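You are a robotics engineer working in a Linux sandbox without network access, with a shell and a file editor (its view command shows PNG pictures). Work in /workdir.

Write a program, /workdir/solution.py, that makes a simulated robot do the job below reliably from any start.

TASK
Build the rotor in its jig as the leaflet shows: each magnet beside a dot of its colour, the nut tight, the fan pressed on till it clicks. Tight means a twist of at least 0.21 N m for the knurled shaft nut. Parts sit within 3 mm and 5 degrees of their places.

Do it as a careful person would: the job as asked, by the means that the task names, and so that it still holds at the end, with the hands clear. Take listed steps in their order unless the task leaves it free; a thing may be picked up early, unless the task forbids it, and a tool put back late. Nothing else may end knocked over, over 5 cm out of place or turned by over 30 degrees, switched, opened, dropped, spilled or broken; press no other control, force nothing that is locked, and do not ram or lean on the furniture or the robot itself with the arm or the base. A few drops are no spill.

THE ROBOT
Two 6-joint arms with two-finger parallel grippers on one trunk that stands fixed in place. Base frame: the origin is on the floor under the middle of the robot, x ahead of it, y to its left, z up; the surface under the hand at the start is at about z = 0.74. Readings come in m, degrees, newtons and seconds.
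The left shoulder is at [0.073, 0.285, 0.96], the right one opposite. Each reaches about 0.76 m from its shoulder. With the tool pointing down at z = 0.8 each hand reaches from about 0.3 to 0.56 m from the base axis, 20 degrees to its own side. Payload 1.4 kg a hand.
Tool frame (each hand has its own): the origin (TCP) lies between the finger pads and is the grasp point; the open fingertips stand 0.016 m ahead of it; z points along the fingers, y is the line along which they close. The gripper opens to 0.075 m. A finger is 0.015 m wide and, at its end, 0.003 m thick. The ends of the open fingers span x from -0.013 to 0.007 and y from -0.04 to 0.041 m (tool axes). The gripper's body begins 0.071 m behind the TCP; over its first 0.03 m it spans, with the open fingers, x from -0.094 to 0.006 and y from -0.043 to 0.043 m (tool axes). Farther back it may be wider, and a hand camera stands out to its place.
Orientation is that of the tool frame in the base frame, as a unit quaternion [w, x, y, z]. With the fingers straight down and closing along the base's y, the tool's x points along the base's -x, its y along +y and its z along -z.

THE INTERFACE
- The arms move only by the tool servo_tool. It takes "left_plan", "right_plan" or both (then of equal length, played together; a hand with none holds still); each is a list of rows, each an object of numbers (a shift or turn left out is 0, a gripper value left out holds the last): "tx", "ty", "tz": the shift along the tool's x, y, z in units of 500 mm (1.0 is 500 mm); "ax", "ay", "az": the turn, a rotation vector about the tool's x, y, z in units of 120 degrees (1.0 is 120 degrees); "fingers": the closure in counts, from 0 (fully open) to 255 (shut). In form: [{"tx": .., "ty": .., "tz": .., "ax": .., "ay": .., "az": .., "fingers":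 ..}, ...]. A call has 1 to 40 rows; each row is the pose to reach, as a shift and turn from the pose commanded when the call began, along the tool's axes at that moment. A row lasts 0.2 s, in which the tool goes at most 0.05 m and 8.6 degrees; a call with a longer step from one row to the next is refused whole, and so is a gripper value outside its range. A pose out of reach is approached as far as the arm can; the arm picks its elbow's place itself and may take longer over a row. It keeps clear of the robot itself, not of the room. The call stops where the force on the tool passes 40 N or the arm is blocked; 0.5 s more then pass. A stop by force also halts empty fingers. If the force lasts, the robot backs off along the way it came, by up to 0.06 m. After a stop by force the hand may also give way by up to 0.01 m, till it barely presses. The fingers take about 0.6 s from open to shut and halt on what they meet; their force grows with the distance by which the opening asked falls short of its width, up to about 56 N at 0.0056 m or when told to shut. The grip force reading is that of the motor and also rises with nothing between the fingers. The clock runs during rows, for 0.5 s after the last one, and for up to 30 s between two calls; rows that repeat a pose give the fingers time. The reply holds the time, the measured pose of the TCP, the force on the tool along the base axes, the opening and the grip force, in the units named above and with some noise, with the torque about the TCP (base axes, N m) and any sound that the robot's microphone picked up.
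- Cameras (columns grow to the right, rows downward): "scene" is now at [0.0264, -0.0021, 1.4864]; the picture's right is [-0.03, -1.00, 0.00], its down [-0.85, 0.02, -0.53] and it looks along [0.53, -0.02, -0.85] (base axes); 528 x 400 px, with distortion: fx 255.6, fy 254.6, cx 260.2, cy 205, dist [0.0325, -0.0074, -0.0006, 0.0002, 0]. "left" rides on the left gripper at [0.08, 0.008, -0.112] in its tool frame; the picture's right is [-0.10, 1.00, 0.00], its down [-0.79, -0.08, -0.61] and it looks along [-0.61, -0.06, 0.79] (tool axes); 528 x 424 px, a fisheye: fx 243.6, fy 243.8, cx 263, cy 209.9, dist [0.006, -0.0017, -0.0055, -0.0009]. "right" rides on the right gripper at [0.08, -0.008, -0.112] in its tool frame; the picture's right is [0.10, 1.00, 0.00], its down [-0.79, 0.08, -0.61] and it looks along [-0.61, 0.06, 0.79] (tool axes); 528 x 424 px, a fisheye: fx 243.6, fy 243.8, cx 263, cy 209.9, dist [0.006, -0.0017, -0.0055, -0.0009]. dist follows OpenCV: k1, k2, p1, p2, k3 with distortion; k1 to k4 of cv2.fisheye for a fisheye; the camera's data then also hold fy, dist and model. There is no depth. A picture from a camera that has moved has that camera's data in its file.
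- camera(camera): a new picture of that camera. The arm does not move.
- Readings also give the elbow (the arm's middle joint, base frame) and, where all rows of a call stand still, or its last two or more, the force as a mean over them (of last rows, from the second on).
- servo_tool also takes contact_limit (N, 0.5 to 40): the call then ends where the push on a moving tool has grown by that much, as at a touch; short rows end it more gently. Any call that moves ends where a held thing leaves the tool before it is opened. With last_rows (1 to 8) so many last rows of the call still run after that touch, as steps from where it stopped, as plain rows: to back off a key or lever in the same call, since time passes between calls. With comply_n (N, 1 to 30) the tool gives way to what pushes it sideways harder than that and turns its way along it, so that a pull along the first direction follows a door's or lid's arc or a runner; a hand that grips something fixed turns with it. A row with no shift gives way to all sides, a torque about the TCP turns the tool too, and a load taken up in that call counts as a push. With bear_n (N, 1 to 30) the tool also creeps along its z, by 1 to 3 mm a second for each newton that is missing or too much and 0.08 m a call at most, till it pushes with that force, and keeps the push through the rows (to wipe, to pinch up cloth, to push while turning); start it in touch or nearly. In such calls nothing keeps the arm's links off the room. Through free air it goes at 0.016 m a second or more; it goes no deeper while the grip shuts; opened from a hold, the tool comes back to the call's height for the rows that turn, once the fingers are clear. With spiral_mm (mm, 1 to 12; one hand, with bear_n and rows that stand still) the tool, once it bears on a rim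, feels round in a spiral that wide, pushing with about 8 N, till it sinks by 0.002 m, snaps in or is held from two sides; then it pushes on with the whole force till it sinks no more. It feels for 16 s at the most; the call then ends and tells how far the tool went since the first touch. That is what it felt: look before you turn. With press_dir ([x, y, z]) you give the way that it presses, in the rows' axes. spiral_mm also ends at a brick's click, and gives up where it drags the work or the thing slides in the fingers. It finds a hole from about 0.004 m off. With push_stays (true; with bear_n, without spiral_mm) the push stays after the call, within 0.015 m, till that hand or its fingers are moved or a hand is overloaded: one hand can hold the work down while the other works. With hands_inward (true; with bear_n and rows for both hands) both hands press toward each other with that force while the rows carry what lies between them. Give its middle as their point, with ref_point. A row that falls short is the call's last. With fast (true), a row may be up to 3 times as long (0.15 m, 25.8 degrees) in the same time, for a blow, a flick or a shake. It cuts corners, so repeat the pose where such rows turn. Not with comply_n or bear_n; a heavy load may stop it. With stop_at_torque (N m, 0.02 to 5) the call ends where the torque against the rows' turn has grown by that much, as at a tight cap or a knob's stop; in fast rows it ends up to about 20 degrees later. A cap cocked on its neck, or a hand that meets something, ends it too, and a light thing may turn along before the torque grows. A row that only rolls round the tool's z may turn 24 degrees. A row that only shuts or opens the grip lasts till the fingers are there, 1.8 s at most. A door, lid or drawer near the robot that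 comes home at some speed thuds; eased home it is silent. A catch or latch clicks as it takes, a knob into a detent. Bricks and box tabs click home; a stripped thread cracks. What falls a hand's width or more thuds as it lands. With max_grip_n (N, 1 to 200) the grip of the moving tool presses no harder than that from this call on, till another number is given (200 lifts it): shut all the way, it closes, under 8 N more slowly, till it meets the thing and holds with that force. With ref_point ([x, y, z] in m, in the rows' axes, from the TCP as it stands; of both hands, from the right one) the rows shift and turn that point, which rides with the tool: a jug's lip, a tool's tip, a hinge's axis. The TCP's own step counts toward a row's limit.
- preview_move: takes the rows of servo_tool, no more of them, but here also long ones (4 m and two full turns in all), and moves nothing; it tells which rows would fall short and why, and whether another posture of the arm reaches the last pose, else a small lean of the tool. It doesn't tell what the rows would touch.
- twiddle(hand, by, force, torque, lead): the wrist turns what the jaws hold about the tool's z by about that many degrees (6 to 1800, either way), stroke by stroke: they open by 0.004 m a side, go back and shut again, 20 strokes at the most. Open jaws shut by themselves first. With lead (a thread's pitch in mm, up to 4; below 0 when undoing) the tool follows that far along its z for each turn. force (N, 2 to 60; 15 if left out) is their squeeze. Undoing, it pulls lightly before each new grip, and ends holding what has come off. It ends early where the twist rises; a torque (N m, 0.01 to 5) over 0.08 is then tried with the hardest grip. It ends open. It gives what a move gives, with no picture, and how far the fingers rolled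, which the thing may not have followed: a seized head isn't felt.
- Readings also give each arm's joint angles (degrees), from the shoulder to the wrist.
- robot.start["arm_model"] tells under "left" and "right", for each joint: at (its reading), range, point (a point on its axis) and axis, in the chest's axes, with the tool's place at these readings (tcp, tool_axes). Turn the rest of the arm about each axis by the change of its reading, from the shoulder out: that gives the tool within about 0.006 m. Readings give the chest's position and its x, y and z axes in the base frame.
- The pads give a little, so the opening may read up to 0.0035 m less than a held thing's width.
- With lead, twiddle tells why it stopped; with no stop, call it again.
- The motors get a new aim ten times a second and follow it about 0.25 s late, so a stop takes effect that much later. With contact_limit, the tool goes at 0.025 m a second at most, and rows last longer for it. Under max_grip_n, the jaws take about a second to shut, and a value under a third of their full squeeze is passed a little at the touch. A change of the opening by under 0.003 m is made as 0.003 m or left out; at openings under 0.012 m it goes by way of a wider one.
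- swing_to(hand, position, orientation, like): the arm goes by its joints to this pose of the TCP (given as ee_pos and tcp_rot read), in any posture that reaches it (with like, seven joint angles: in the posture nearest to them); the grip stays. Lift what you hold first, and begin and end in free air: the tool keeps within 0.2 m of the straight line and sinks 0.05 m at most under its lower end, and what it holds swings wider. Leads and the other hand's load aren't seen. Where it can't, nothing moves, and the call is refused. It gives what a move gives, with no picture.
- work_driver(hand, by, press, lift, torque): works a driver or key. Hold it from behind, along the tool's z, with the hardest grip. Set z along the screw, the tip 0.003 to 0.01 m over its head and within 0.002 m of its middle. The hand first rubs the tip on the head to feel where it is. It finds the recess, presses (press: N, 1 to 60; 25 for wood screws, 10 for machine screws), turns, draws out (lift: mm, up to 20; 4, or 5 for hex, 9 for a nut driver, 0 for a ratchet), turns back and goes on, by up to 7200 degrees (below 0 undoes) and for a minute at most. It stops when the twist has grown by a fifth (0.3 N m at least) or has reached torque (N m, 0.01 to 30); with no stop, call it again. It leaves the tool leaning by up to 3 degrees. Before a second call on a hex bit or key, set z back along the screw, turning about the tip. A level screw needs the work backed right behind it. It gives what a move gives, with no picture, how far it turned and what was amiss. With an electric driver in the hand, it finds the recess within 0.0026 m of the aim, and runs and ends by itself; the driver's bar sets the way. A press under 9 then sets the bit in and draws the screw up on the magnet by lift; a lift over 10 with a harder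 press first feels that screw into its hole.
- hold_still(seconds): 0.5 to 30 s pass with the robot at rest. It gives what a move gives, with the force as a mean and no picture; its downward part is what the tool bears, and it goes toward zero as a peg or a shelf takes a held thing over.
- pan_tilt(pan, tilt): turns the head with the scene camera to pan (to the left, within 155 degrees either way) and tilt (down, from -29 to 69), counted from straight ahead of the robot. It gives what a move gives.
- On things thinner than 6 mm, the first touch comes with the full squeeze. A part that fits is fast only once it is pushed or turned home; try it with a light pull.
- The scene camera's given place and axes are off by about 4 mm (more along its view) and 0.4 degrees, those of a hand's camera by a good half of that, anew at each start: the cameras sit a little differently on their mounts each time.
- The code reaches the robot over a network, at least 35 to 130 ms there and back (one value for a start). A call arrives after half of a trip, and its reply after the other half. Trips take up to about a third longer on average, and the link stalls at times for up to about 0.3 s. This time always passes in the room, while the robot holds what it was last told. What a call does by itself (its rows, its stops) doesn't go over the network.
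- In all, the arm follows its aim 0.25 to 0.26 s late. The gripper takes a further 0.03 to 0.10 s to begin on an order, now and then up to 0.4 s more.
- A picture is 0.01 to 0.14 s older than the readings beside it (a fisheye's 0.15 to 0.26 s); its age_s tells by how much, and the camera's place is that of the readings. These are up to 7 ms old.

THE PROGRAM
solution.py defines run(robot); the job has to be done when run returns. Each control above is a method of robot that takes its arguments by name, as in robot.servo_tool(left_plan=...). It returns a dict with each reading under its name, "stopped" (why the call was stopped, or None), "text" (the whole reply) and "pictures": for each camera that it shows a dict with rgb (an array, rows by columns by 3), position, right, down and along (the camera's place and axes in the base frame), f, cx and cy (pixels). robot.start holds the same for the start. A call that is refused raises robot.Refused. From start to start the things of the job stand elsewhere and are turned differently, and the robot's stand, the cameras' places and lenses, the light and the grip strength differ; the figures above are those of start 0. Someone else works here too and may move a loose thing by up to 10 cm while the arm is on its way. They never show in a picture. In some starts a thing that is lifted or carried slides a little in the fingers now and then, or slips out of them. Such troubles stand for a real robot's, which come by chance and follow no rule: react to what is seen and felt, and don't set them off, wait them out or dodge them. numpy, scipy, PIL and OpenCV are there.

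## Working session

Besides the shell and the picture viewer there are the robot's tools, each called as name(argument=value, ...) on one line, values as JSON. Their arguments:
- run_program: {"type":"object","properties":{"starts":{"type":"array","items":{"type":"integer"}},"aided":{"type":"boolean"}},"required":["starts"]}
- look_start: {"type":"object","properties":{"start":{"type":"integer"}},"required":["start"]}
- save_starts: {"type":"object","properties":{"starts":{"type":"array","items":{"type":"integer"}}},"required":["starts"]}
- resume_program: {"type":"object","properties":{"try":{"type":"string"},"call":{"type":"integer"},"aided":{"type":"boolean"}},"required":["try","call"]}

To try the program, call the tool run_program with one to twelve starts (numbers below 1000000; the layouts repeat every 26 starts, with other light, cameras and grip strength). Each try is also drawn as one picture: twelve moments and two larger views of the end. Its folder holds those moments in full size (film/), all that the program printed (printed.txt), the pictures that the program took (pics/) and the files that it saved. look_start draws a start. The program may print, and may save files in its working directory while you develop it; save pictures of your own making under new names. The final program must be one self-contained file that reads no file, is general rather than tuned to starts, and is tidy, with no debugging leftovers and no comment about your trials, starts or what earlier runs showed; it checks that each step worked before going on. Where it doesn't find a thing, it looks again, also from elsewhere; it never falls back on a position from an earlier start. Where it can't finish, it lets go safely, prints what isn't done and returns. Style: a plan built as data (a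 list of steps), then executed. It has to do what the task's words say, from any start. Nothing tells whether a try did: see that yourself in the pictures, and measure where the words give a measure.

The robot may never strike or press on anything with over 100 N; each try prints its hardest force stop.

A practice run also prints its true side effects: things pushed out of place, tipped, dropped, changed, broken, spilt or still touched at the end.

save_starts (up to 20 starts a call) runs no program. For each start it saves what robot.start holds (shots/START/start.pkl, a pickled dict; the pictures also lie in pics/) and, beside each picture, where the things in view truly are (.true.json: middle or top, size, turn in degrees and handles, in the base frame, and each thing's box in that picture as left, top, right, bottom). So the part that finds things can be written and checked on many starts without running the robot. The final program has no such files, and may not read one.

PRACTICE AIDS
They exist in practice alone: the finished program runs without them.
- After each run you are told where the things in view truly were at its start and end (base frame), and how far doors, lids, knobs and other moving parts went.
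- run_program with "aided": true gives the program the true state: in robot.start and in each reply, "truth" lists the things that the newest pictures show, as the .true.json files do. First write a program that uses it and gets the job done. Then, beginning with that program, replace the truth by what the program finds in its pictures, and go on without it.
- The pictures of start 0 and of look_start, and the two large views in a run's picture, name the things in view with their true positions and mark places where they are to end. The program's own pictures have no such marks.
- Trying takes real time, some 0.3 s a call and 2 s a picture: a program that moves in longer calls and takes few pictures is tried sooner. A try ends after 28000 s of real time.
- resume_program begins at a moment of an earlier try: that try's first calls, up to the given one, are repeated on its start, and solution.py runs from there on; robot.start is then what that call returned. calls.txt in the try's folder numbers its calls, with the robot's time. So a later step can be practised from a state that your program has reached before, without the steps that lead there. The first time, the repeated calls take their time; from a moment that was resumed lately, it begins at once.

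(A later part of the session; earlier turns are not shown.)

```bash
cd /workdir && cat src/c_world.py src/d_find.py
```

```text
# ---------------------------------------------------------------- what is known about the room

def spread(x, y, z, tip_x, tip_y, yaw):
    """Standard deviations of a pose, given in mm and degrees."""
    return np.r_[np.array([x, y, z]) * MM, np.array([tip_x, tip_y, yaw]) * DEG]


PLAY = DEG * np.array([0.14, 0.14, 0.17, 0.22, 0.22, 0.22])
BLOOM = 0.3   # pixels by which a body may look larger or smaller in a picture
CREEP = spread(0.05, 0.05, 0, 0, 0, 0.1)
FAIR_SHARE, GOOD_SHARE = 0.33, 0.47


class Thing:
    """A rigid thing, whose pose is counted from the base or from the hand that holds it."""

    def __init__(self, kind, states):
        self.kind, self.shapes, self.states = kind, SHAPES[kind], states
        self.base, self.hand, self.lost = np.eye(4), None, False


class World:
    """A Kalman filter over the errors of the joints and cameras and over the poses of all things."""

    def __init__(self):
        self.mean, self.cover, self.things, self.spare = np.zeros(0), np.zeros((0, 0)), [], []
        self.offset = {hand: self.allot([2 * DEG] * 6) for hand in HANDS}
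        self.sag = {hand: self.allot([0, 3 * DEG, 3 * DEG, 3 * DEG, 0, 0] + np.full(6, 1e-4)) for hand in HANDS}
        self.play = {hand: self.allot(PLAY) for hand in HANDS}
        self.mount = {hand: self.allot(spread(2, 1.5, 2.5, 0.2, 0.2, 0.2)) for hand in HANDS}
        self.head = self.allot(spread(3, 3, 4, 0.4, 0.4, 0.4))
        self.joints, self.width = {}, {}

    def allot(self, sigma):
        first = len(self.mean)
        self.mean = np.r_[self.mean, np.zeros(6)]
        self.cover = np.pad(self.cover, (0, 6))
        self.cover[first:, first:] = np.diag(np.square(sigma))
        return slice(first, first + 6)

    def add(self, kind, T, sigma):
        thing = Thing(kind, self.spare.pop() if self.spare else self.allot(sigma))
        self.things.append(thing)
        self.put(thing, T, sigma)
        return thing

    def remove(self, thing):
        """Give up a thing; the next one to be added gets its states."""
        self.things.remove(thing)
        self.spare.append(thing.states)

    def put(self, thing, T, sigma, hand=None, about=None):
        """Forget where a thing was: it is now at T, and rides with hand if one is named."""
        thing.hand, thing.base = hand, inverse(self.tool(hand)) @ T if hand else T
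        self.mean[thing.states], self.cover[thing.states], self.cover[:, thing.states] = 0, 0, 0
        self.doubt(thing, sigma, about)

    def doubt(self, thing, sigma, about=None):
        """Allow for an unknown move of a thing, along and about the axes of the pose about."""
        if about is not None and thing.hand:
            about = inverse(self.tool(thing.hand)) @ about
        about = pose(thing.base[:3, 3]) if about is None else about
        root = np.kron(np.eye(2), about[:3, :3])
        root[:3, 3:] = np.cross(about[:3, :3].T, thing.base[:3, 3] - about[:3, 3]).T
        self.cover[thing.states, thing.states] += root * np.square(sigma) @ root.T

    def loosen(self, states, sigma):
        self.cover[states, states] += np.diag(np.square(sigma))

    def note(self, hand, reading):
        """Take in a new reading of the tool's pose; the play of a joint is forgotten as it turns."""
        q = joints_for(hand, reading)[0]
        travel = np.abs(q - self.joints.get(hand, q))
        kept = np.exp(-(travel + 0.3 * travel.mean()) / (8 * DEG))
        play = self.play[hand]
        self.mean[play] *= kept
        self.cover[play] *= kept[:, None]
        self.cover[:, play] *= kept
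        self.loosen(play, PLAY * np.sqrt(1 - kept ** 2))
        self.joints[hand] = q

    def slope(self, hand, q):
        """How the true joint angles exceed the read ones, per unit of each state."""
        T, axes, points = forward(hand, q)
        weight = np.cross(carry(T, np.array([-0.044, 0, -0.11])) - points, -UP)
        out = np.zeros((6, len(self.mean)))
        out[:, self.offset[hand]] = out[:, self.play[hand]] = np.eye(6)
        out[:, self.sag[hand]] = np.diag((weight * axes).sum(1))
        return out

    def reading_for(self, hand, T):
        """The pose that the arm reads when its tool truly is at T."""
        q = joints_for(hand, T)[0]
        return forward(hand, q - self.slope(hand, q) @ self.mean)[0]

    def place(self, hand, base, states, x):
        """The pose of something at the states x, and its steps per unit of each state."""
        T, J, axes = base if states is None else nudged(base, x[states]), np.zeros((6, len(x))), np.eye(3)
        if hand:
            slope = self.slope(hand, self.joints[hand])
            tool, joint_axes, points = forward(hand, self.joints[hand] + slope @ x)
            T, axes = tool @ T, tool[:3, :3]
            J = np.c_[np.cross(joint_axes, T[:3, 3] - points), joint_axes].T @ slope
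        if states is not None:
            J[:, states] = np.kron(np.eye(2), axes)
        return T, J

    def tool(self, hand):
        return self.place(hand, np.eye(4), None, self.mean)[0]

    def pose(self, thing):
        return self.place(thing.hand, thing.base, thing.states, self.mean)[0]

    def camera(self, name, picture, x):
        if name == "scene":
            return self.place(None, picture.told, self.head, x)
        return self.place(name, MOUNT[name], self.mount[name], x)

    def bodies(self, x):
        """Shapes, pose and steps of all things, and then of each hand's two fingers and palm."""
        out = [(thing.shapes, *self.place(thing.hand, thing.base, thing.states, x)) for thing in self.things]
        for hand in HANDS:
            for shapes, side in ((FINGERS[1], 1), (FINGERS[-1], -1), (PALM, 0)):
                out.append((shapes, *self.place(hand, pose([0, side * self.width[hand] / 2, 0]), None, x)))
        return out

    def scene(self, *but):
        left_out = [self.things.index(thing) for thing in but]
        return [body[:2] for k, body in enumerate(self.bodies(self.mean)) if k not in left_out]

    def standing(self, *but):
        return [(thing.shapes, thing.base) for thing in self.things if not thing.hand and thing not in but]

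    def view(self, name, picture):
        return View(picture, self.camera(name, picture, self.mean)[0])

    def outline(self, name, picture, chosen, x):
        """The outline of the chosen bodies, and the pixels by which it moves per unit of each state."""
        bodies, (camera, steps) = self.bodies(x), self.camera(name, picture, x)
        outline = Outline([body[:2] for body in bodies], picture, camera, chosen)
        J = -outline.lever(camera[:3, 3]) @ steps
        for k in chosen:
            mine = outline.body == k
            J[mine] += outline.lever(bodies[k][1][:3, 3])[mine] @ bodies[k][2]
        return outline, J

    def search(self, name, picture, chosen, x, cover):
        """Draw likely states at random, ever nearer the best so far, till the outline lies on edges."""
        outline, J = self.outline(name, picture, chosen, x)
        if len(J) < 12:
            return x
        values, vectors = np.linalg.eigh(cover)
        root = vectors * np.sqrt(np.maximum(values, 0))
        values, ways = np.linalg.eigh((J @ root).T @ (J @ root) / len(J))
        root, pixels = root @ ways[:, :-7:-1], np.sqrt(np.maximum(values[:-7:-1], 1e-12))
        width, random = 1.3 * pixels, np.random.default_rng(0)
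        bodies, (camera, steps) = self.bodies(x), self.camera(name, picture, x)
        centre, own = bodies[chosen[0]][1][:3, 3], bodies[chosen[0]][2] * (len(chosen) == 1)
        relative = own - np.r_[steps[:3] + np.cross(steps[3:].T, centre - camera[:3, 3]).T, steps[3:]]
        best = np.zeros((1, 6))
        while width[0] > 1.2:
            draws = np.repeat(best, 3000 // len(best) if width[0] > 6 else 600 // len(best), 0)
            draws[1:] += random.normal(size=draws[1:].shape) * width / pixels
            step = draws @ (relative @ root).T
            pivot = camera[:3, 3] if len(chosen) > 1 else centre
            moves = np.tile(np.eye(4), (len(step), 1, 1))
            moves[:, :3, :3] = turn(step[:, 3:])
            moves[:, :3, 3] = step[:, :3] + np.cross(step[:, 3:], pivot - centre) + pivot - moves[:, :3, :3] @ pivot
            score = outline.scores(moves, np.clip(width[0] / 5, 0.8, 3)) - 0.002 * (draws ** 2).sum(1)
            best, width = draws[np.argsort(-score)[:6]], np.minimum(width, width[0] / 3.5)
        return x + root @ best[0]

    def refine(self, name, picture, chosen, x, reaches):
        """Fit the states, and each body's bloom, to the edges near the outline.

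        Gives the states, their covariance and the share of each body's outline that was met."""
        size, blooms = len(x), len(chosen)
        prior = block_diag(np.linalg.inv(self.cover), np.eye(blooms) / BLOOM ** 2)
        for reach in reaches:
            outline, J = self.outline(name, picture, chosen, x)
            if not len(J):
                return self.mean, self.cover, {}
            offset, quality = outline.measure(reach)
            J = np.c_[J, outline.outward[:, None] * (outline.body[:, None] == chosen)]
            count = np.bincount(outline.body)[outline.body]
            trust, step = (quality > 0.15) / (0.3 + count / 150), np.zeros(size + blooms)
            for scale in (1.0, 0.5, 0.25, 0.25):
                weight = trust / (1 + ((offset - J @ step) / (scale * reach)) ** 2)
                info = prior + J.T @ (J * weight[:, None])
                step = np.linalg.solve(info, J.T @ (weight * offset) + prior[:, :size] @ (self.mean - x))
            x = x + step[:size]
        met = (quality > 0.15) & (np.abs(offset - J @ step) < 0.9)
        shares = {k: met[outline.body == k].mean() for k in chosen if (outline.body == k).sum() >= 10}
        return x, np.linalg.inv(info)[:size, :size], shares

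    def observe(self, name, picture, fingers=False):
        """Learn from a picture. Gives, for each thing in view, the share of its outline that was met."""
        if name != "scene":
            self.note(name, picture.told @ inverse(MOUNT[name]))
        for thing in self.things:
            self.loosen(thing.states, CREEP)
        eye = self.camera(name, picture, self.mean)[0][:3, 3]
        near = [k for k, thing in enumerate(self.things) if thing.kind != "leaflet"
                and np.linalg.norm(self.pose(thing)[:3, 3] - eye) < (1.5 if name == "scene" else 0.5)]
        steady = sorted((k for k in near if not self.things[k].hand), key=lambda k: self.things[k].kind != "jig")
        x = self.search(name, picture, steady, self.mean, self.cover) if len(steady) > 1 else self.mean
        for k in near:
            own = np.zeros_like(self.cover)
            states = self.things[k].states
            own[states, states] = self.cover[states, states]
            if np.trace(own[states, states][:3, :3]) > (0.8 * MM) ** 2 or self.things[k].hand:
                x = self.search(name, picture, [k], x, own)
        if fingers:
            first = len(self.things) + 3 * HANDS.index(name)
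            near += [first, first + 1]
        x, cover, shares = self.refine(name, picture, near, x, (8, 5, 3, 2) if fingers else (4, 3, 2))
        good = [k for k in shares if shares[k] > FAIR_SHARE]
        if len(good) < len(shares):
            x, cover, _ = self.refine(name, picture, good, x, (2,))
        self.mean, self.cover = x, (cover + cover.T) / 2
        for thing in self.things:
            thing.base, self.mean[thing.states] = nudged(thing.base, x[thing.states]), 0
        return {self.things[k]: share for k, share in shares.items() if k < len(self.things)}


# ---------------------------------------------------------------- finding things in a picture

def lying(foot, height, tip, roll=0):
    """The pose of a toppled part whose foot points along x, from mm and degrees."""
    return pose(np.array([foot, 0, height]) * MM, Rotation.from_euler("YZ", [-tip, roll], degrees=True).as_matrix())


BENCH = np.array([[0.22, -0.58], [0.92, 0.58]])
STANDING, FLAT, ON_EDGE = np.eye(4), lying(16, 2.5, 90), lying(16, 8, 90, 90)
ON_TIP, ON_STUB = lying(55, 35.9, 106), lying(48, 4.8, 57)
ON_RIM = {"core": lying(16, 28, 90), "ring": lying(2, 27, 90), "nut": lying(6, 14, 90), "fan": lying(7.5, 27, 90)}
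OVERTURNED = {"core": lying(0, 32, 180), "ring": lying(0, 13, 180), "fan": lying(0, 15, 180)}
HALF_TURN, FULL_TURN = DEG * np.arange(-90, 90, 15), DEG * np.arange(-180, 180, 15)
Look = namedtuple("Look", "shapes lie yaws", defaults=[STANDING, [0]])
LOOKS = {   # the ways in which a thing may stand or lie
    **{kind: [Look(SHAPES[kind])] for kind in ("jig", "stand", "fan", "ring", "nut")},
    **{colour: [Look(SHAPES[colour], lie, HALF_TURN) for lie in (STANDING, FLAT, ON_EDGE)] for colour in MAGNETS},
    "shaft": [Look(SHAPES["shaft"][:-1]), *(Look(SHAPES["shaft"][:-1], lie, FULL_TURN) for lie in (ON_TIP, ON_STUB))],
    "core": [Look([Drum(28, 0, 32, "iron", "iron side"), disc(24, 32, "plate"), disc(17, 32.1, "iron"), disc(6.4, 32.2, "hole")]),
             Look([Drum(28, 0, 32, "iron side", "iron side"), Drum(27.8, 0.1, 31.9, "iron", "iron", (0.4, 0), outline=False),
                   Drum(17, 32, 32.1, "plate side", outline=False)], ON_RIM["core"], FULL_TURN)],
    "holder": [Look(SHAPES["holder"] + [box((8, 2.5), 15, 37, "purple", "purple", at, outline=False) for at in POCKETS],
                    yaws=DEG * np.arange(-174, 1, 6))],
}
Fit = namedtuple("Fit", "likeness pose shapes")
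NO_FIT = Fit(0.0, None, None)


class View:
    """A picture from a known place, with the spot on the bench that lies behind each pixel."""

    def __init__(self, picture, camera):
        self.picture, self.camera, self.eye = picture, camera, camera[:3, 3]
        uv = np.dstack(np.meshgrid(*map(np.arange, picture.rgb.shape[1::-1])))
        self.rays = (picture.directions(uv) @ camera[:3, :3].T).reshape(picture.rgb.shape)
        self.ground = self.level(self.rays, TABLE)
        self.bench = ((self.ground > BENCH[0]) & (self.ground < BENCH[1])).all(-1) & picture.holds(uv)
        self.colours = features(picture.rgb)
        green = self.bench & (self.colours[..., 1] < -0.25)
        self.colours -= np.median(self.colours[green], axis=0) if green.any() else PALETTE[0]

    def level(self, rays, z):
        return self.eye[:2] + rays[..., :2] * (z - self.eye[2]) / np.minimum(rays[..., 2:], -1e-6)

    def pixel(self, points):
        return self.picture.pixels((points - self.eye) @ self.camera[:3, :3])

    def window(self, shapes, T, margin):
        """The rows and columns that hold a body."""
        corners = np.array([s.middle + s.bound * way for s in shapes for way in np.r_[np.eye(3), -np.eye(3)]])
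        uv = self.pixel(carry(T, corners))
        low, high = np.maximum(uv.min(0) - margin, 0).astype(int), np.maximum(uv.max(0) + margin + 1, 0).astype(int)
        return slice(low[1], high[1]), slice(low[0], high[0])

    def render(self, scene, window):
        """The colours, less the bench's, and the owners that a scene would give in a window."""
        rays = self.rays[window]
        _, colour, owner = cast(scene, self.eye, rays.reshape(-1, 3))
        return (PALETTE - PALETTE[0])[colour].reshape(rays.shape), owner.reshape(rays.shape[:2])

    def blank(self, scene):
        """Paint over what is already explained."""
        hidden = self.render(scene, np.s_[:, :])[1] >= 0
        self.colours[(cv2.dilate(hidden.astype(np.uint8), np.ones((3, 3))) > 0) | ~self.bench] = 0

    def keep(self, colour):
        """Paint over all but what has the hue of a colour."""
        own, heed = PALETTE[COLOUR_INDEX[colour]] - PALETTE[0], HEED[COLOUR_INDEX[colour]] * [0, 1, 1]
        alike = np.linalg.norm((self.colours - own) * heed, axis=-1, keepdims=True) < 0.45 * np.linalg.norm(own * heed)
        self.colours = alike * own.astype(np.float32)

    def leaflet(self):
        """The leaflet's pose, from the lower edge of the largest bright patch."""
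        bright = (self.bench & (self.colours[..., 0] > 0.45)).astype(np.uint8)
        _, labels, stats, _ = cv2.connectedComponentsWithStats(bright)
        sheet = labels == 1 + stats[1:, cv2.CC_STAT_AREA].argmax()
        columns = np.flatnonzero(sheet.any(0))
        x, y = self.ground[len(sheet) - 1 - sheet[::-1, columns].argmax(0), columns].T
        slope, start = siegelslopes(x, y)
        ends = y[np.abs(start + slope * y - x) < 10 * MM]
        middle = (ends.min() + ends.max()) / 2
        return upright(start + slope * middle, middle, TABLE, -np.arctan(slope))

    def patches(self):
        """Middle and half size, in pixels, of each patch that isn't of the bench's colour."""
        odd = self.bench & (np.linalg.norm(cv2.blur(self.colours, (2, 2)) * [0.7, 1, 0.7], axis=-1) > 0.33)
        joined = cv2.morphologyEx(odd.astype(np.uint8), cv2.MORPH_CLOSE, np.ones((3, 3)))
        _, _, stats, _ = cv2.connectedComponentsWithStats(joined)
        return [(s[:2] + s[2:4] // 2, s[2:4] // 2) for s in stats[1:] if s[4] >= 12]

    def match(self, shapes, T, reach):
        """Slide the looks of a body over the picture; gives the best fit."""
        rows, columns = self.window(shapes, T, 3)
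        template, owner = self.render([(shapes, T)], (rows, columns))
        if not (owner >= 0).any():
            return Fit(0.0, T, shapes)
        template = cv2.GaussianBlur(template, (0, 0), 0.8)
        mask = cv2.dilate((owner >= 0).astype(np.float32), np.ones((5, 5)))
        padded = np.pad(self.colours, ((reach[1],) * 2, (reach[0],) * 2, (0, 0)))
        area = padded[rows.start:, columns.start:][:len(mask) + 2 * reach[1], :mask.shape[1] + 2 * reach[0]]
        own = (template ** 2).sum()
        energy = cv2.matchTemplate((area ** 2).sum(-1), mask, cv2.TM_CCORR)
        likeness = 2 * cv2.matchTemplate(area, template, cv2.TM_CCORR) / (own + energy)
        _, best, _, at = cv2.minMaxLoc(likeness)
        middle = carry(T, shapes[0].middle)
        ray = self.picture.directions(self.pixel(middle) + at - reach)[0] @ self.camera[:3, :3].T
        return Fit(best, shifted(T, np.r_[self.level(ray, middle[2]) - middle[:2], 0]), shapes)

    def find(self, looks):
        """The best fit of each of several kinds of thing, given with their looks; no two are in the same place."""
        kinds, places, fits = list(looks), [], []
        for (u, v), half in self.patches():
            for kind in kinds:
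                fit = max((self.match(look.shapes, upright(*self.ground[v, u], TABLE, yaw) @ look.lie, half + 6)
                           for look in looks[kind] for yaw in look.yaws), key=lambda fit: fit.likeness)
                at = self.pixel(carry(fit.pose, fit.shapes[0].middle))
                place = next((i for i, other in enumerate(places) if np.linalg.norm(at - other) < 7), len(places))
                places[place:place + 1] = [at]
                fits.append((kind, place, fit))
        table = {(kind, place): fit for kind, place, fit in sorted(fits, key=lambda entry: entry[2].likeness)}
        worth = [[table.get((kind, place), NO_FIT).likeness for place in range(len(places) + len(kinds))] for kind in kinds]
        return {kind: table.get((kind, place), NO_FIT) for kind, place in zip(kinds, linear_sum_assignment(worth, True)[1])}

    def choose(self, scenes, window):
        """For each of several scenes, how badly it explains the pixels on which they differ."""
        looks = np.array([cv2.GaussianBlur(self.render(scene, window)[0], (0, 0), 0.7) for scene in scenes])
        differ = looks.std(0).sum(-1) > 0.02
        error = self.colours[window][differ] - looks[:, differ]
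        error -= np.median(error, axis=(0, 1))
        return np.minimum((error ** 2).sum(-1), 1.5).sum(1)

    def tints(self, points):
        """How much redder and how much bluer than the bench each point looks."""
        return self.picture.sample(((points - self.eye) @ self.camera[:3, :3])[None], self.colours)[0, :, 1:] * [1, -1]
```

```bash
cd /workdir && cat src/e_arm.py src/f_plan.py
```

```text
# ---------------------------------------------------------------- driving the arms

OPEN = 75 * MM
FRICTION = DEG * np.array([0.04, 0.28, 0.13, 0.5, 0.45, 0.37])
STIFFNESS = np.array([400, 400, 400, 14, 14, 14])
WEIGHT = {"shaft": 1.6, "core": 3.8, "ring": 0.9, "nut": 0.4}
MOST_BIAS = spread(4, 4, 4, 1, 1, 1)
LEAST_BEND = 10 * DEG   # a straighter elbow may flip over and stick


class Trouble(Exception):
    """A step didn't go as it should."""


class Rig:
    """The robot, with its latest readings and what has been learnt from them."""

    def __init__(self, robot):
        self.robot, self.world, self.state, self.snapped = robot, World(), {}, False
        self.take(robot.start)
        self.arms = {hand: Arm(self, hand) for hand in HANDS}

    def take(self, reply):
        self.state.update(reply)
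        self.snapped |= any(line.startswith("heard") and ("snap" in line or "click" in line)
                            for line in reply.get("text", "").splitlines())
        for hand in HANDS:
            self.world.note(hand, self.reading(hand))
            self.world.width[hand] = self.state[hand + "_width"]

    def reading(self, hand):
        w, x, y, z = self.state[hand + "_tcp_rot"]
        return pose(self.state[hand + "_ee_pos"], Rotation.from_quat([x, y, z, w]).as_matrix())

    def call(self, control, **arguments):
        try:
            reply = getattr(self.robot, control)(**arguments)
        except self.robot.Refused as refusal:
            raise Trouble(f"{control} was refused: {refusal}") from None
        self.take(reply)
        return reply

    def picture(self, camera):
        time.sleep(0.5)
        return Picture(self.call("camera", camera=camera)["pictures"][camera])


class Arm:
    """Poses given to an arm are true ones; only its aim is counted as the readings are."""

    def __init__(self, rig, hand):
        self.rig, self.world, self.hand = rig, rig.world, hand
        self.aim, self.aim_known, self.bias = rig.reading(hand), False, np.zeros(6)
        self.held, self.held_width = None, 0.0

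    @property
    def tool(self):
        return self.world.tool(self.hand)

    @property
    def width(self):
        return self.world.width[self.hand]

    def send(self, aims, width=None, **options):
        """Play a list of aims, in steps and calls as long as servo_tool takes them."""
        steps = []
        for last, aim in zip([self.aim] + aims, aims):
            steps += along(last, aim, 45 * MM, 8 * DEG)
        for part in np.array_split(steps, len(steps) // 20 + 1):
            rows = []
            for step in inverse(self.aim) @ part:
                values = np.r_[step[:3, 3] / 0.5, Rotation.from_matrix(step[:3, :3]).as_rotvec() / (120 * DEG)]
                rows.append(dict(zip(("tx", "ty", "tz", "ax", "ay", "az"), values.tolist())))
                if width is not None:
                    rows[-1]["fingers"] = int(np.clip(round(255 * (1 - width / OPEN)), 0, 255))
            stopped = self.rig.call("servo_tool", **{self.hand + "_plan": rows}, **options)["stopped"]
            self.aim = part[-1]
            if stopped:
                for arm in self.rig.arms.values():
                    arm.aim, arm.aim_known = self.rig.reading(arm.hand), False
            if self.held and self.width < 0.6 * self.held_width:
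                thing, self.held, thing.lost = self.held, None, True
                self.world.put(thing, upright(*self.world.pose(thing)[:2, 3], TABLE), spread(15, 15, 0.1, 0.1, 0.1, 3))
                raise Trouble(f"the {thing.kind} slipped out of the fingers")
            if stopped:
                raise Trouble(stopped)

    def grip(self, width, force=200):
        self.send([self.aim], width, max_grip_n=force)

    def shut_on(self, grip, what):
        self.grip(0, grip.force)
        if not -3.5 * MM < self.width - grip.width < 0.4 * MM:
            raise Trouble(f"the grip missed the {what}")

    def find_aim(self):
        """After a stop the robot's own aim is not known: set it anew, where the arm stands."""
        if not self.aim_known:
            self.aim, self.aim_known = self.rig.reading(self.hand), True
            self.rig.call("swing_to", hand=self.hand, position=self.aim[:3, 3].tolist(),
                          orientation=self.rig.state[self.hand + "_tcp_rot"],
                          like=self.rig.state[self.hand + "_joint angles"])

    def aim_for(self, q, way, push):
        """The aim that brings joints, moving that way, to q: they stop short, and give under a load or a push."""
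        T, axes, points = forward(self.hand, q)
        weight = (WEIGHT.get(self.held.kind, 0) if self.held else 0) - push
        sag = weight * (np.cross(T[:3, 3] - points, UP) * axes).sum(1) / STIFFNESS
        slack = FRICTION * np.tanh(np.cbrt(4 * way / FRICTION))
        aim = nudged(forward(self.hand, q + sag + slack)[0], self.bias)
        return forward(self.hand, joints_for(self.hand, aim, LEAST_BEND)[0])[0]

    def follow(self, goals, rest=2, push=0.0):
        """Take the tool through the goals, pushing down with a force at each, and rest for some rows."""
        self.find_aim()
        joints = [self.world.joints[self.hand]] * 3
        joints += [joints_for(self.hand, self.world.reading_for(self.hand, goal))[0] for goal in goals]
        aims = [self.aim_for(q, q - before, force)
                for before, q, force in zip(joints, joints[3:], np.broadcast_to(push, len(goals)))]
        self.send(aims + aims[-1:] * rest)

    def line(self, goal, step=12 * MM):
        self.follow(along(self.tool, goal, step, 5 * DEG))

    def travel(self, goal):
        """Go through free air, round whatever stands in the way."""
        points = np.vstack([finger_cloud(self.width), BODY_CLOUD])
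        if self.held:
            points = np.vstack([points, carry(self.held.base, cloud(self.held.shapes, 8 * MM))])
        self.bias *= np.exp(-np.linalg.norm(gap(self.tool, goal)[:3]) / 0.3)
        for corner in route(self.hand, self.tool, goal, points, self.world.standing()):
            self.follow(between(self.hand, self.tool, corner, 35 * MM, 7 * DEG), rest=0)

    def settle(self, goal, point, within, tries=8):
        """Bring the tool to goal, so that a point given in its axes is within (across, up, tilt) of its place."""
        for attempt in range(tries):
            miss, twist = carry(goal, point) - carry(self.tool, point), gap(self.tool, goal)[3:]
            off = np.array([np.linalg.norm(miss[:2]), abs(miss[2]), np.linalg.norm(twist)])
            if (off < np.multiply(within, 1 + 0.1 * attempt)).all():
                return
            self.line(goal)
            if np.linalg.norm(gap(self.tool, goal)[:3]) > 6 * MM and np.linalg.norm(self.rig.state[self.hand + "_force"]) > 12:
                raise Trouble("something is in the hand's way")
            self.bias = np.clip(self.bias + 0.3 * gap(self.tool, goal), -MOST_BIAS, MOST_BIAS)

    def bear(self, rotation, pushes, shift=0.0):
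        """Press down with the fingertips where they stand, with one force after the other, or drag them along."""
        there = pose(carry(self.tool, TIP) - rotation @ TIP, rotation)
        self.follow([shifted(there, shift * share) for share in np.linspace(0, 1, len(pushes))], push=pushes)


# ---------------------------------------------------------------- choosing grips and ways

PAD, TIP = np.array([0, 0, 9 * MM]), np.array([5.9 * MM, 0, 15.6 * MM])
Grip = namedtuple("Grip", "tips width room force headings frame point roll", defaults=[PAD, 0.0])
ANY_HEADING, ALONG, ACROSS = DEG * np.arange(-180, 180, 5), (0, np.pi), (np.pi / 2, -np.pi / 2)


def grip_on(lie, x, tips, width, room, force, headings):
    """A grip on a part that lies so: where along it, the fingertips' height, its width, extra opening, squeeze in N."""
    return Grip(tips * MM, width * MM, room * MM, force, headings, inverse(lie) @ pose([x * MM, 0, 0]))


GRIPS = {
    "shaft": [grip_on(STANDING, 0, 80, 12, 24, 45, ANY_HEADING),
              grip_on(ON_TIP, -24, 4, 12, 20, 200, ALONG), grip_on(ON_STUB, -21, 40, 12, 20, 200, ALONG)],
    "core": [grip_on(STANDING, 0, 12, 56, 19, 50, ANY_HEADING), grip_on(OVERTURNED["core"], 0, 8, 56, 19, 200, ANY_HEADING),
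             grip_on(ON_RIM["core"], -5, 19, 56, 19, 200, ALONG), grip_on(ON_RIM["core"], 0, 20, 32, 20, 200, ACROSS)],
    "ring": [grip_on(STANDING, 0, 5.5, 28, 18, 40, ANY_HEADING), grip_on(OVERTURNED["ring"], 0, 3, 54, 18, 40, ANY_HEADING)],
    "nut": [grip_on(STANDING, 0, 4, 28, 16, 40, ANY_HEADING),
            grip_on(ON_RIM["nut"], -4.5, 5, 28, 16, 40, ALONG), grip_on(ON_RIM["nut"], 0, 10, 12, 16, 40, ACROSS)],
    "fan": [grip_on(STANDING, 0, 3, 54, 18, 35, ANY_HEADING), grip_on(OVERTURNED["fan"], 0, 2, 54, 18, 35, ANY_HEADING),
            grip_on(ON_RIM["fan"], -3, 18, 54, 18, 35, ALONG), grip_on(ON_RIM["fan"], 0, 30, 15, 16, 35, ACROSS)],
    **dict.fromkeys(MAGNETS, [
        grip_on(STANDING, 0, 20, 16, 12, 50, ALONG), grip_on(STANDING, 0, 20, 5, 14, 50, ACROSS),
        *(grip_on(FLAT, x, 0.8, 16, 12, 50, ALONG) for x in (-9.5, 9.5)), grip_on(FLAT, 0, 0.8, 32, 12, 50, ACROSS),
        *(grip_on(ON_EDGE, x, 3, 5, 14, 50, ALONG) for x in (-8, 8)), grip_on(ON_EDGE, 0, 5, 32, 12, 50, ACROSS)]),
}
End = namedtuple("End", "poses rise opening")   # where a part may lie, how far it goes straight up, share of the opening
Hold = namedtuple("Hold", "cost hand grip tool picks")   # the tool's pose in the part's axes, the pose picked at each end
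NO_HOLD = Hold(np.inf, None, None, None, None)
RUN_UP = 55 * MM
PITCHES = DEG * np.r_[10:55:2.5, 55:71:5]
PARKED = {hand: pose([0.22, 0.5 * SIDE[hand], 0.98], pointing(45 * DEG * SIDE[hand], 10 * DEG)) for hand in HANDS}


def cloud(shapes, step):
    return np.vstack([shape.edges(np.ones(3), step)[:, :3] for shape in shapes])


FINGER_CLOUD = {side: np.vstack([cloud(FINGERS[side][:3], 4 * MM), cloud(FINGERS[side][3:], 11 * MM)])
                for side in FINGERS}
BODY_CLOUD = cloud(PALM + CAMERA_ARM, 12 * MM)


def finger_cloud(width):
    return np.vstack([points + [0, side * width / 2, 0] for side, points in FINGER_CLOUD.items()])


def distances(points, scene, far=25 * MM):
    """How near a cloud of points comes to each body of a scene."""
    out = np.full(len(scene), far)
    low, high = points.min(0), points.max(0)
    for k, (shapes, T) in enumerate(scene):
        for shape in shapes:
            middle = carry(T, shape.middle)
            if np.linalg.norm(middle - np.clip(middle, low, high)) < shape.bound + far:
                out[k] = min(out[k], shape.distance((points - T[:3, 3]) @ T[:3, :3]).min())
    return out


def clearance(points, scene, far=25 * MM):
    return distances(points, scene, far).min(initial=far)


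def gripping(grip, heading, pitch):
    """The tool's pose in the axes of a part that it grips."""
    R = pointing(heading, pitch, grip.roll)
    return grip.frame @ pose(np.r_[-(R @ grip.point)[:2], grip.tips - (R @ TIP)[2]], R)


def strain(hand, T):
    """The cost of working at the arm's limits."""
    ease = ease_of_reach(hand, T)
    return np.where(ease > 4, 60 / np.clip(ease, 4, 60) - 1, np.inf)


def crowding(T, width, scene):
    """The cost of the hand's nearness to things, at a pose and on its last stretch there; the fingertips may graze."""
    fingers = carry(T, finger_cloud(width)) + UP * 2 * MM
    body = np.vstack([carry(backed(T, far), BODY_CLOUD) for far in np.linspace(0, RUN_UP, 4)])
    room = np.r_[distances(fingers, scene), distances(body, scene, 40 * MM) / 2 - 2 * MM, body[:, 2].min() - TABLE]
    return np.inf if room.min() < 0.5 * MM or fingers[:, 2].min() < TABLE else 12 * np.exp(-room / (3 * MM)).sum()


def best_hold(ends, grips, scene, hands=HANDS, failed=()):
    """The easiest hold on a part that serves at each of ends, and is unlike the tool poses that have failed."""
    options = []
    for grip in [grip for grip in grips if tilt_of(ends[0].poses[0] @ grip.frame) < 25 * DEG]:
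        tools = np.array([gripping(grip, heading, pitch) for heading in grip.headings for pitch in PITCHES])
        for hand in hands:
            strains = []
            for end in ends:
                T = np.array(end.poses)[:, None] @ tools
                lean = ((np.arccos(-T[..., 2, 2]) / DEG - 27) / 15) ** 2 / len(ends)
                shunned = sum(8 * np.exp(-np.square((T - other) * [3, 3, 3, 10]).sum((-1, -2))) for other in failed)
                strains.append(np.maximum(strain(hand, T), strain(hand, shifted(T, UP * end.rise))) + lean + shunned)
            least = sum(each.min(0) for each in strains)
            options += [(least[i], hand, grip, tools[i], [each[:, i] - each[:, i].min() for each in strains])
                        for i in np.flatnonzero(least < np.inf)]
    best = NO_HOLD
    for cost, hand, grip, tool, extras in sorted(options, key=lambda option: option[0]):
        picks = []
        for end, extra in zip(ends, extras):
            more, pick = np.inf, 0
            for k in np.argsort(extra)[:8]:
                if extra[k] < min(more, best.cost - cost):
                    crowd = crowding(end.poses[k] @ tool, grip.width + end.opening * grip.room, scene)
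                    more, pick = min((more, pick), (extra[k] + crowd, k))
            cost, picks = cost + more, picks + [pick]
            if cost >= best.cost:
                break
        else:
            best = Hold(cost, hand, grip, tool, picks)
    return best


def best_swing(T, grip):
    """The hand, pitch, and first and last heading of the longest easy clockwise stroke round an upright part."""
    options = []
    for hand in HANDS:
        out = T[:3, 3] - SHOULDER[hand]
        headings = np.arctan2(out[1], out[0]) + DEG * np.linspace(52, -52, 17)
        for pitch in DEG * np.arange(25, 46, 5):
            ease = ease_of_reach(hand, pose(T[:3, 3]) @ [gripping(grip, heading, pitch) for heading in headings])
            worth = np.minimum(ease[ease > 10], 20).sum() - abs(pitch / DEG - 30)
            options.append((worth, hand, pitch, headings[ease > 10]))
    _, hand, pitch, headings = max(options, key=lambda option: option[0])
    return hand, pitch, headings[0], headings[-1]


def along(start, goal, step, angle):
    """Poses from start, left out, to goal, along a straight line."""
    whole = gap(start, goal)
    count = int(max(np.linalg.norm(whole[:3]) / step, np.linalg.norm(whole[3:]) / angle)) + 1
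    return [nudged(start, whole * (i + 1) / count) for i in range(count)]


def between(hand, start, goal, step, angle):
    """Poses from start, left out, to goal, along a straight line of the joints."""
    q0, q1 = joints_for(hand, start)[0], joints_for(hand, goal)[0]
    poses = np.array([forward(hand, q0 + (q1 - q0) * share)[0] for share in np.linspace(0, 1, 7)])
    legs = np.array([gap(a, b) for a, b in zip(poses, poses[1:])])
    count = 6 * max(np.linalg.norm(legs[:, :3], axis=1).max() / step, np.linalg.norm(legs[:, 3:], axis=1).max() / angle)
    return [forward(hand, q0 + (q1 - q0) * share)[0] for share in np.linspace(0, 1, int(count) + 2)[1:]]


def inward(hand, T):
    """The level direction from a pose toward a shoulder."""
    return unit((SHOULDER[hand] - T[:3, 3]) * [1, 1, 0])


def lifted(hand, T, height):
    """T raised to a height, and drawn toward the shoulder as far as the arm needs for it."""
    choices = [shifted(T, UP * max(height - T[2, 3], 0) + inward(hand, T) * far) for far in np.arange(0, 0.4, 0.01)]
    return max(choices, key=lambda choice: min(ease_of_reach(hand, choice), 12))


def backed(tool, far):
    return shifted(tool, far * unit(UP * 0.4 - tool[:3, 2]))


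def level_axes(tool):
    """A level pose at the finger pads, with y along the line on which they close."""
    return upright(*carry(tool, PAD), np.arctan2(-tool[0, 1], tool[1, 1]))


def route(hand, start, goal, points, scene):
    """The corners of a low way for the hand's cloud of points that keeps clear of a scene."""
    def room(T):
        cloud_there = carry(T, points)
        return min(clearance(cloud_there, scene), cloud_there[:, 2].min() - TABLE)

    def tightness(corners):
        worst = 0.0
        for a, b in zip([start] + corners, corners):
            for T in between(hand, a, b, 12 * MM, 5 * DEG):
                needed = min(own + 0.25 * np.linalg.norm(T[:3, 3] - end[:3, 3]) for end, own in ends)
                worst = max(worst, min(needed, 22 * MM) - room(T))
        return worst

    ends = [(T, min(room(T), 8 * MM) - 2 * MM) for T in (start, goal)]
    ways = [[goal]] + [[lifted(hand, T, height) for T in (start, goal) if T[2, 3] < height] + [goal]
                       for height in np.arange(0.82, 1.05, 0.03)]
    tried = []
    for corners in ways:
        tried.append((tightness(corners), corners))
        if tried[-1][0] <= 0:
            break
    return min(tried, key=lambda way: way[0])[1]
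```

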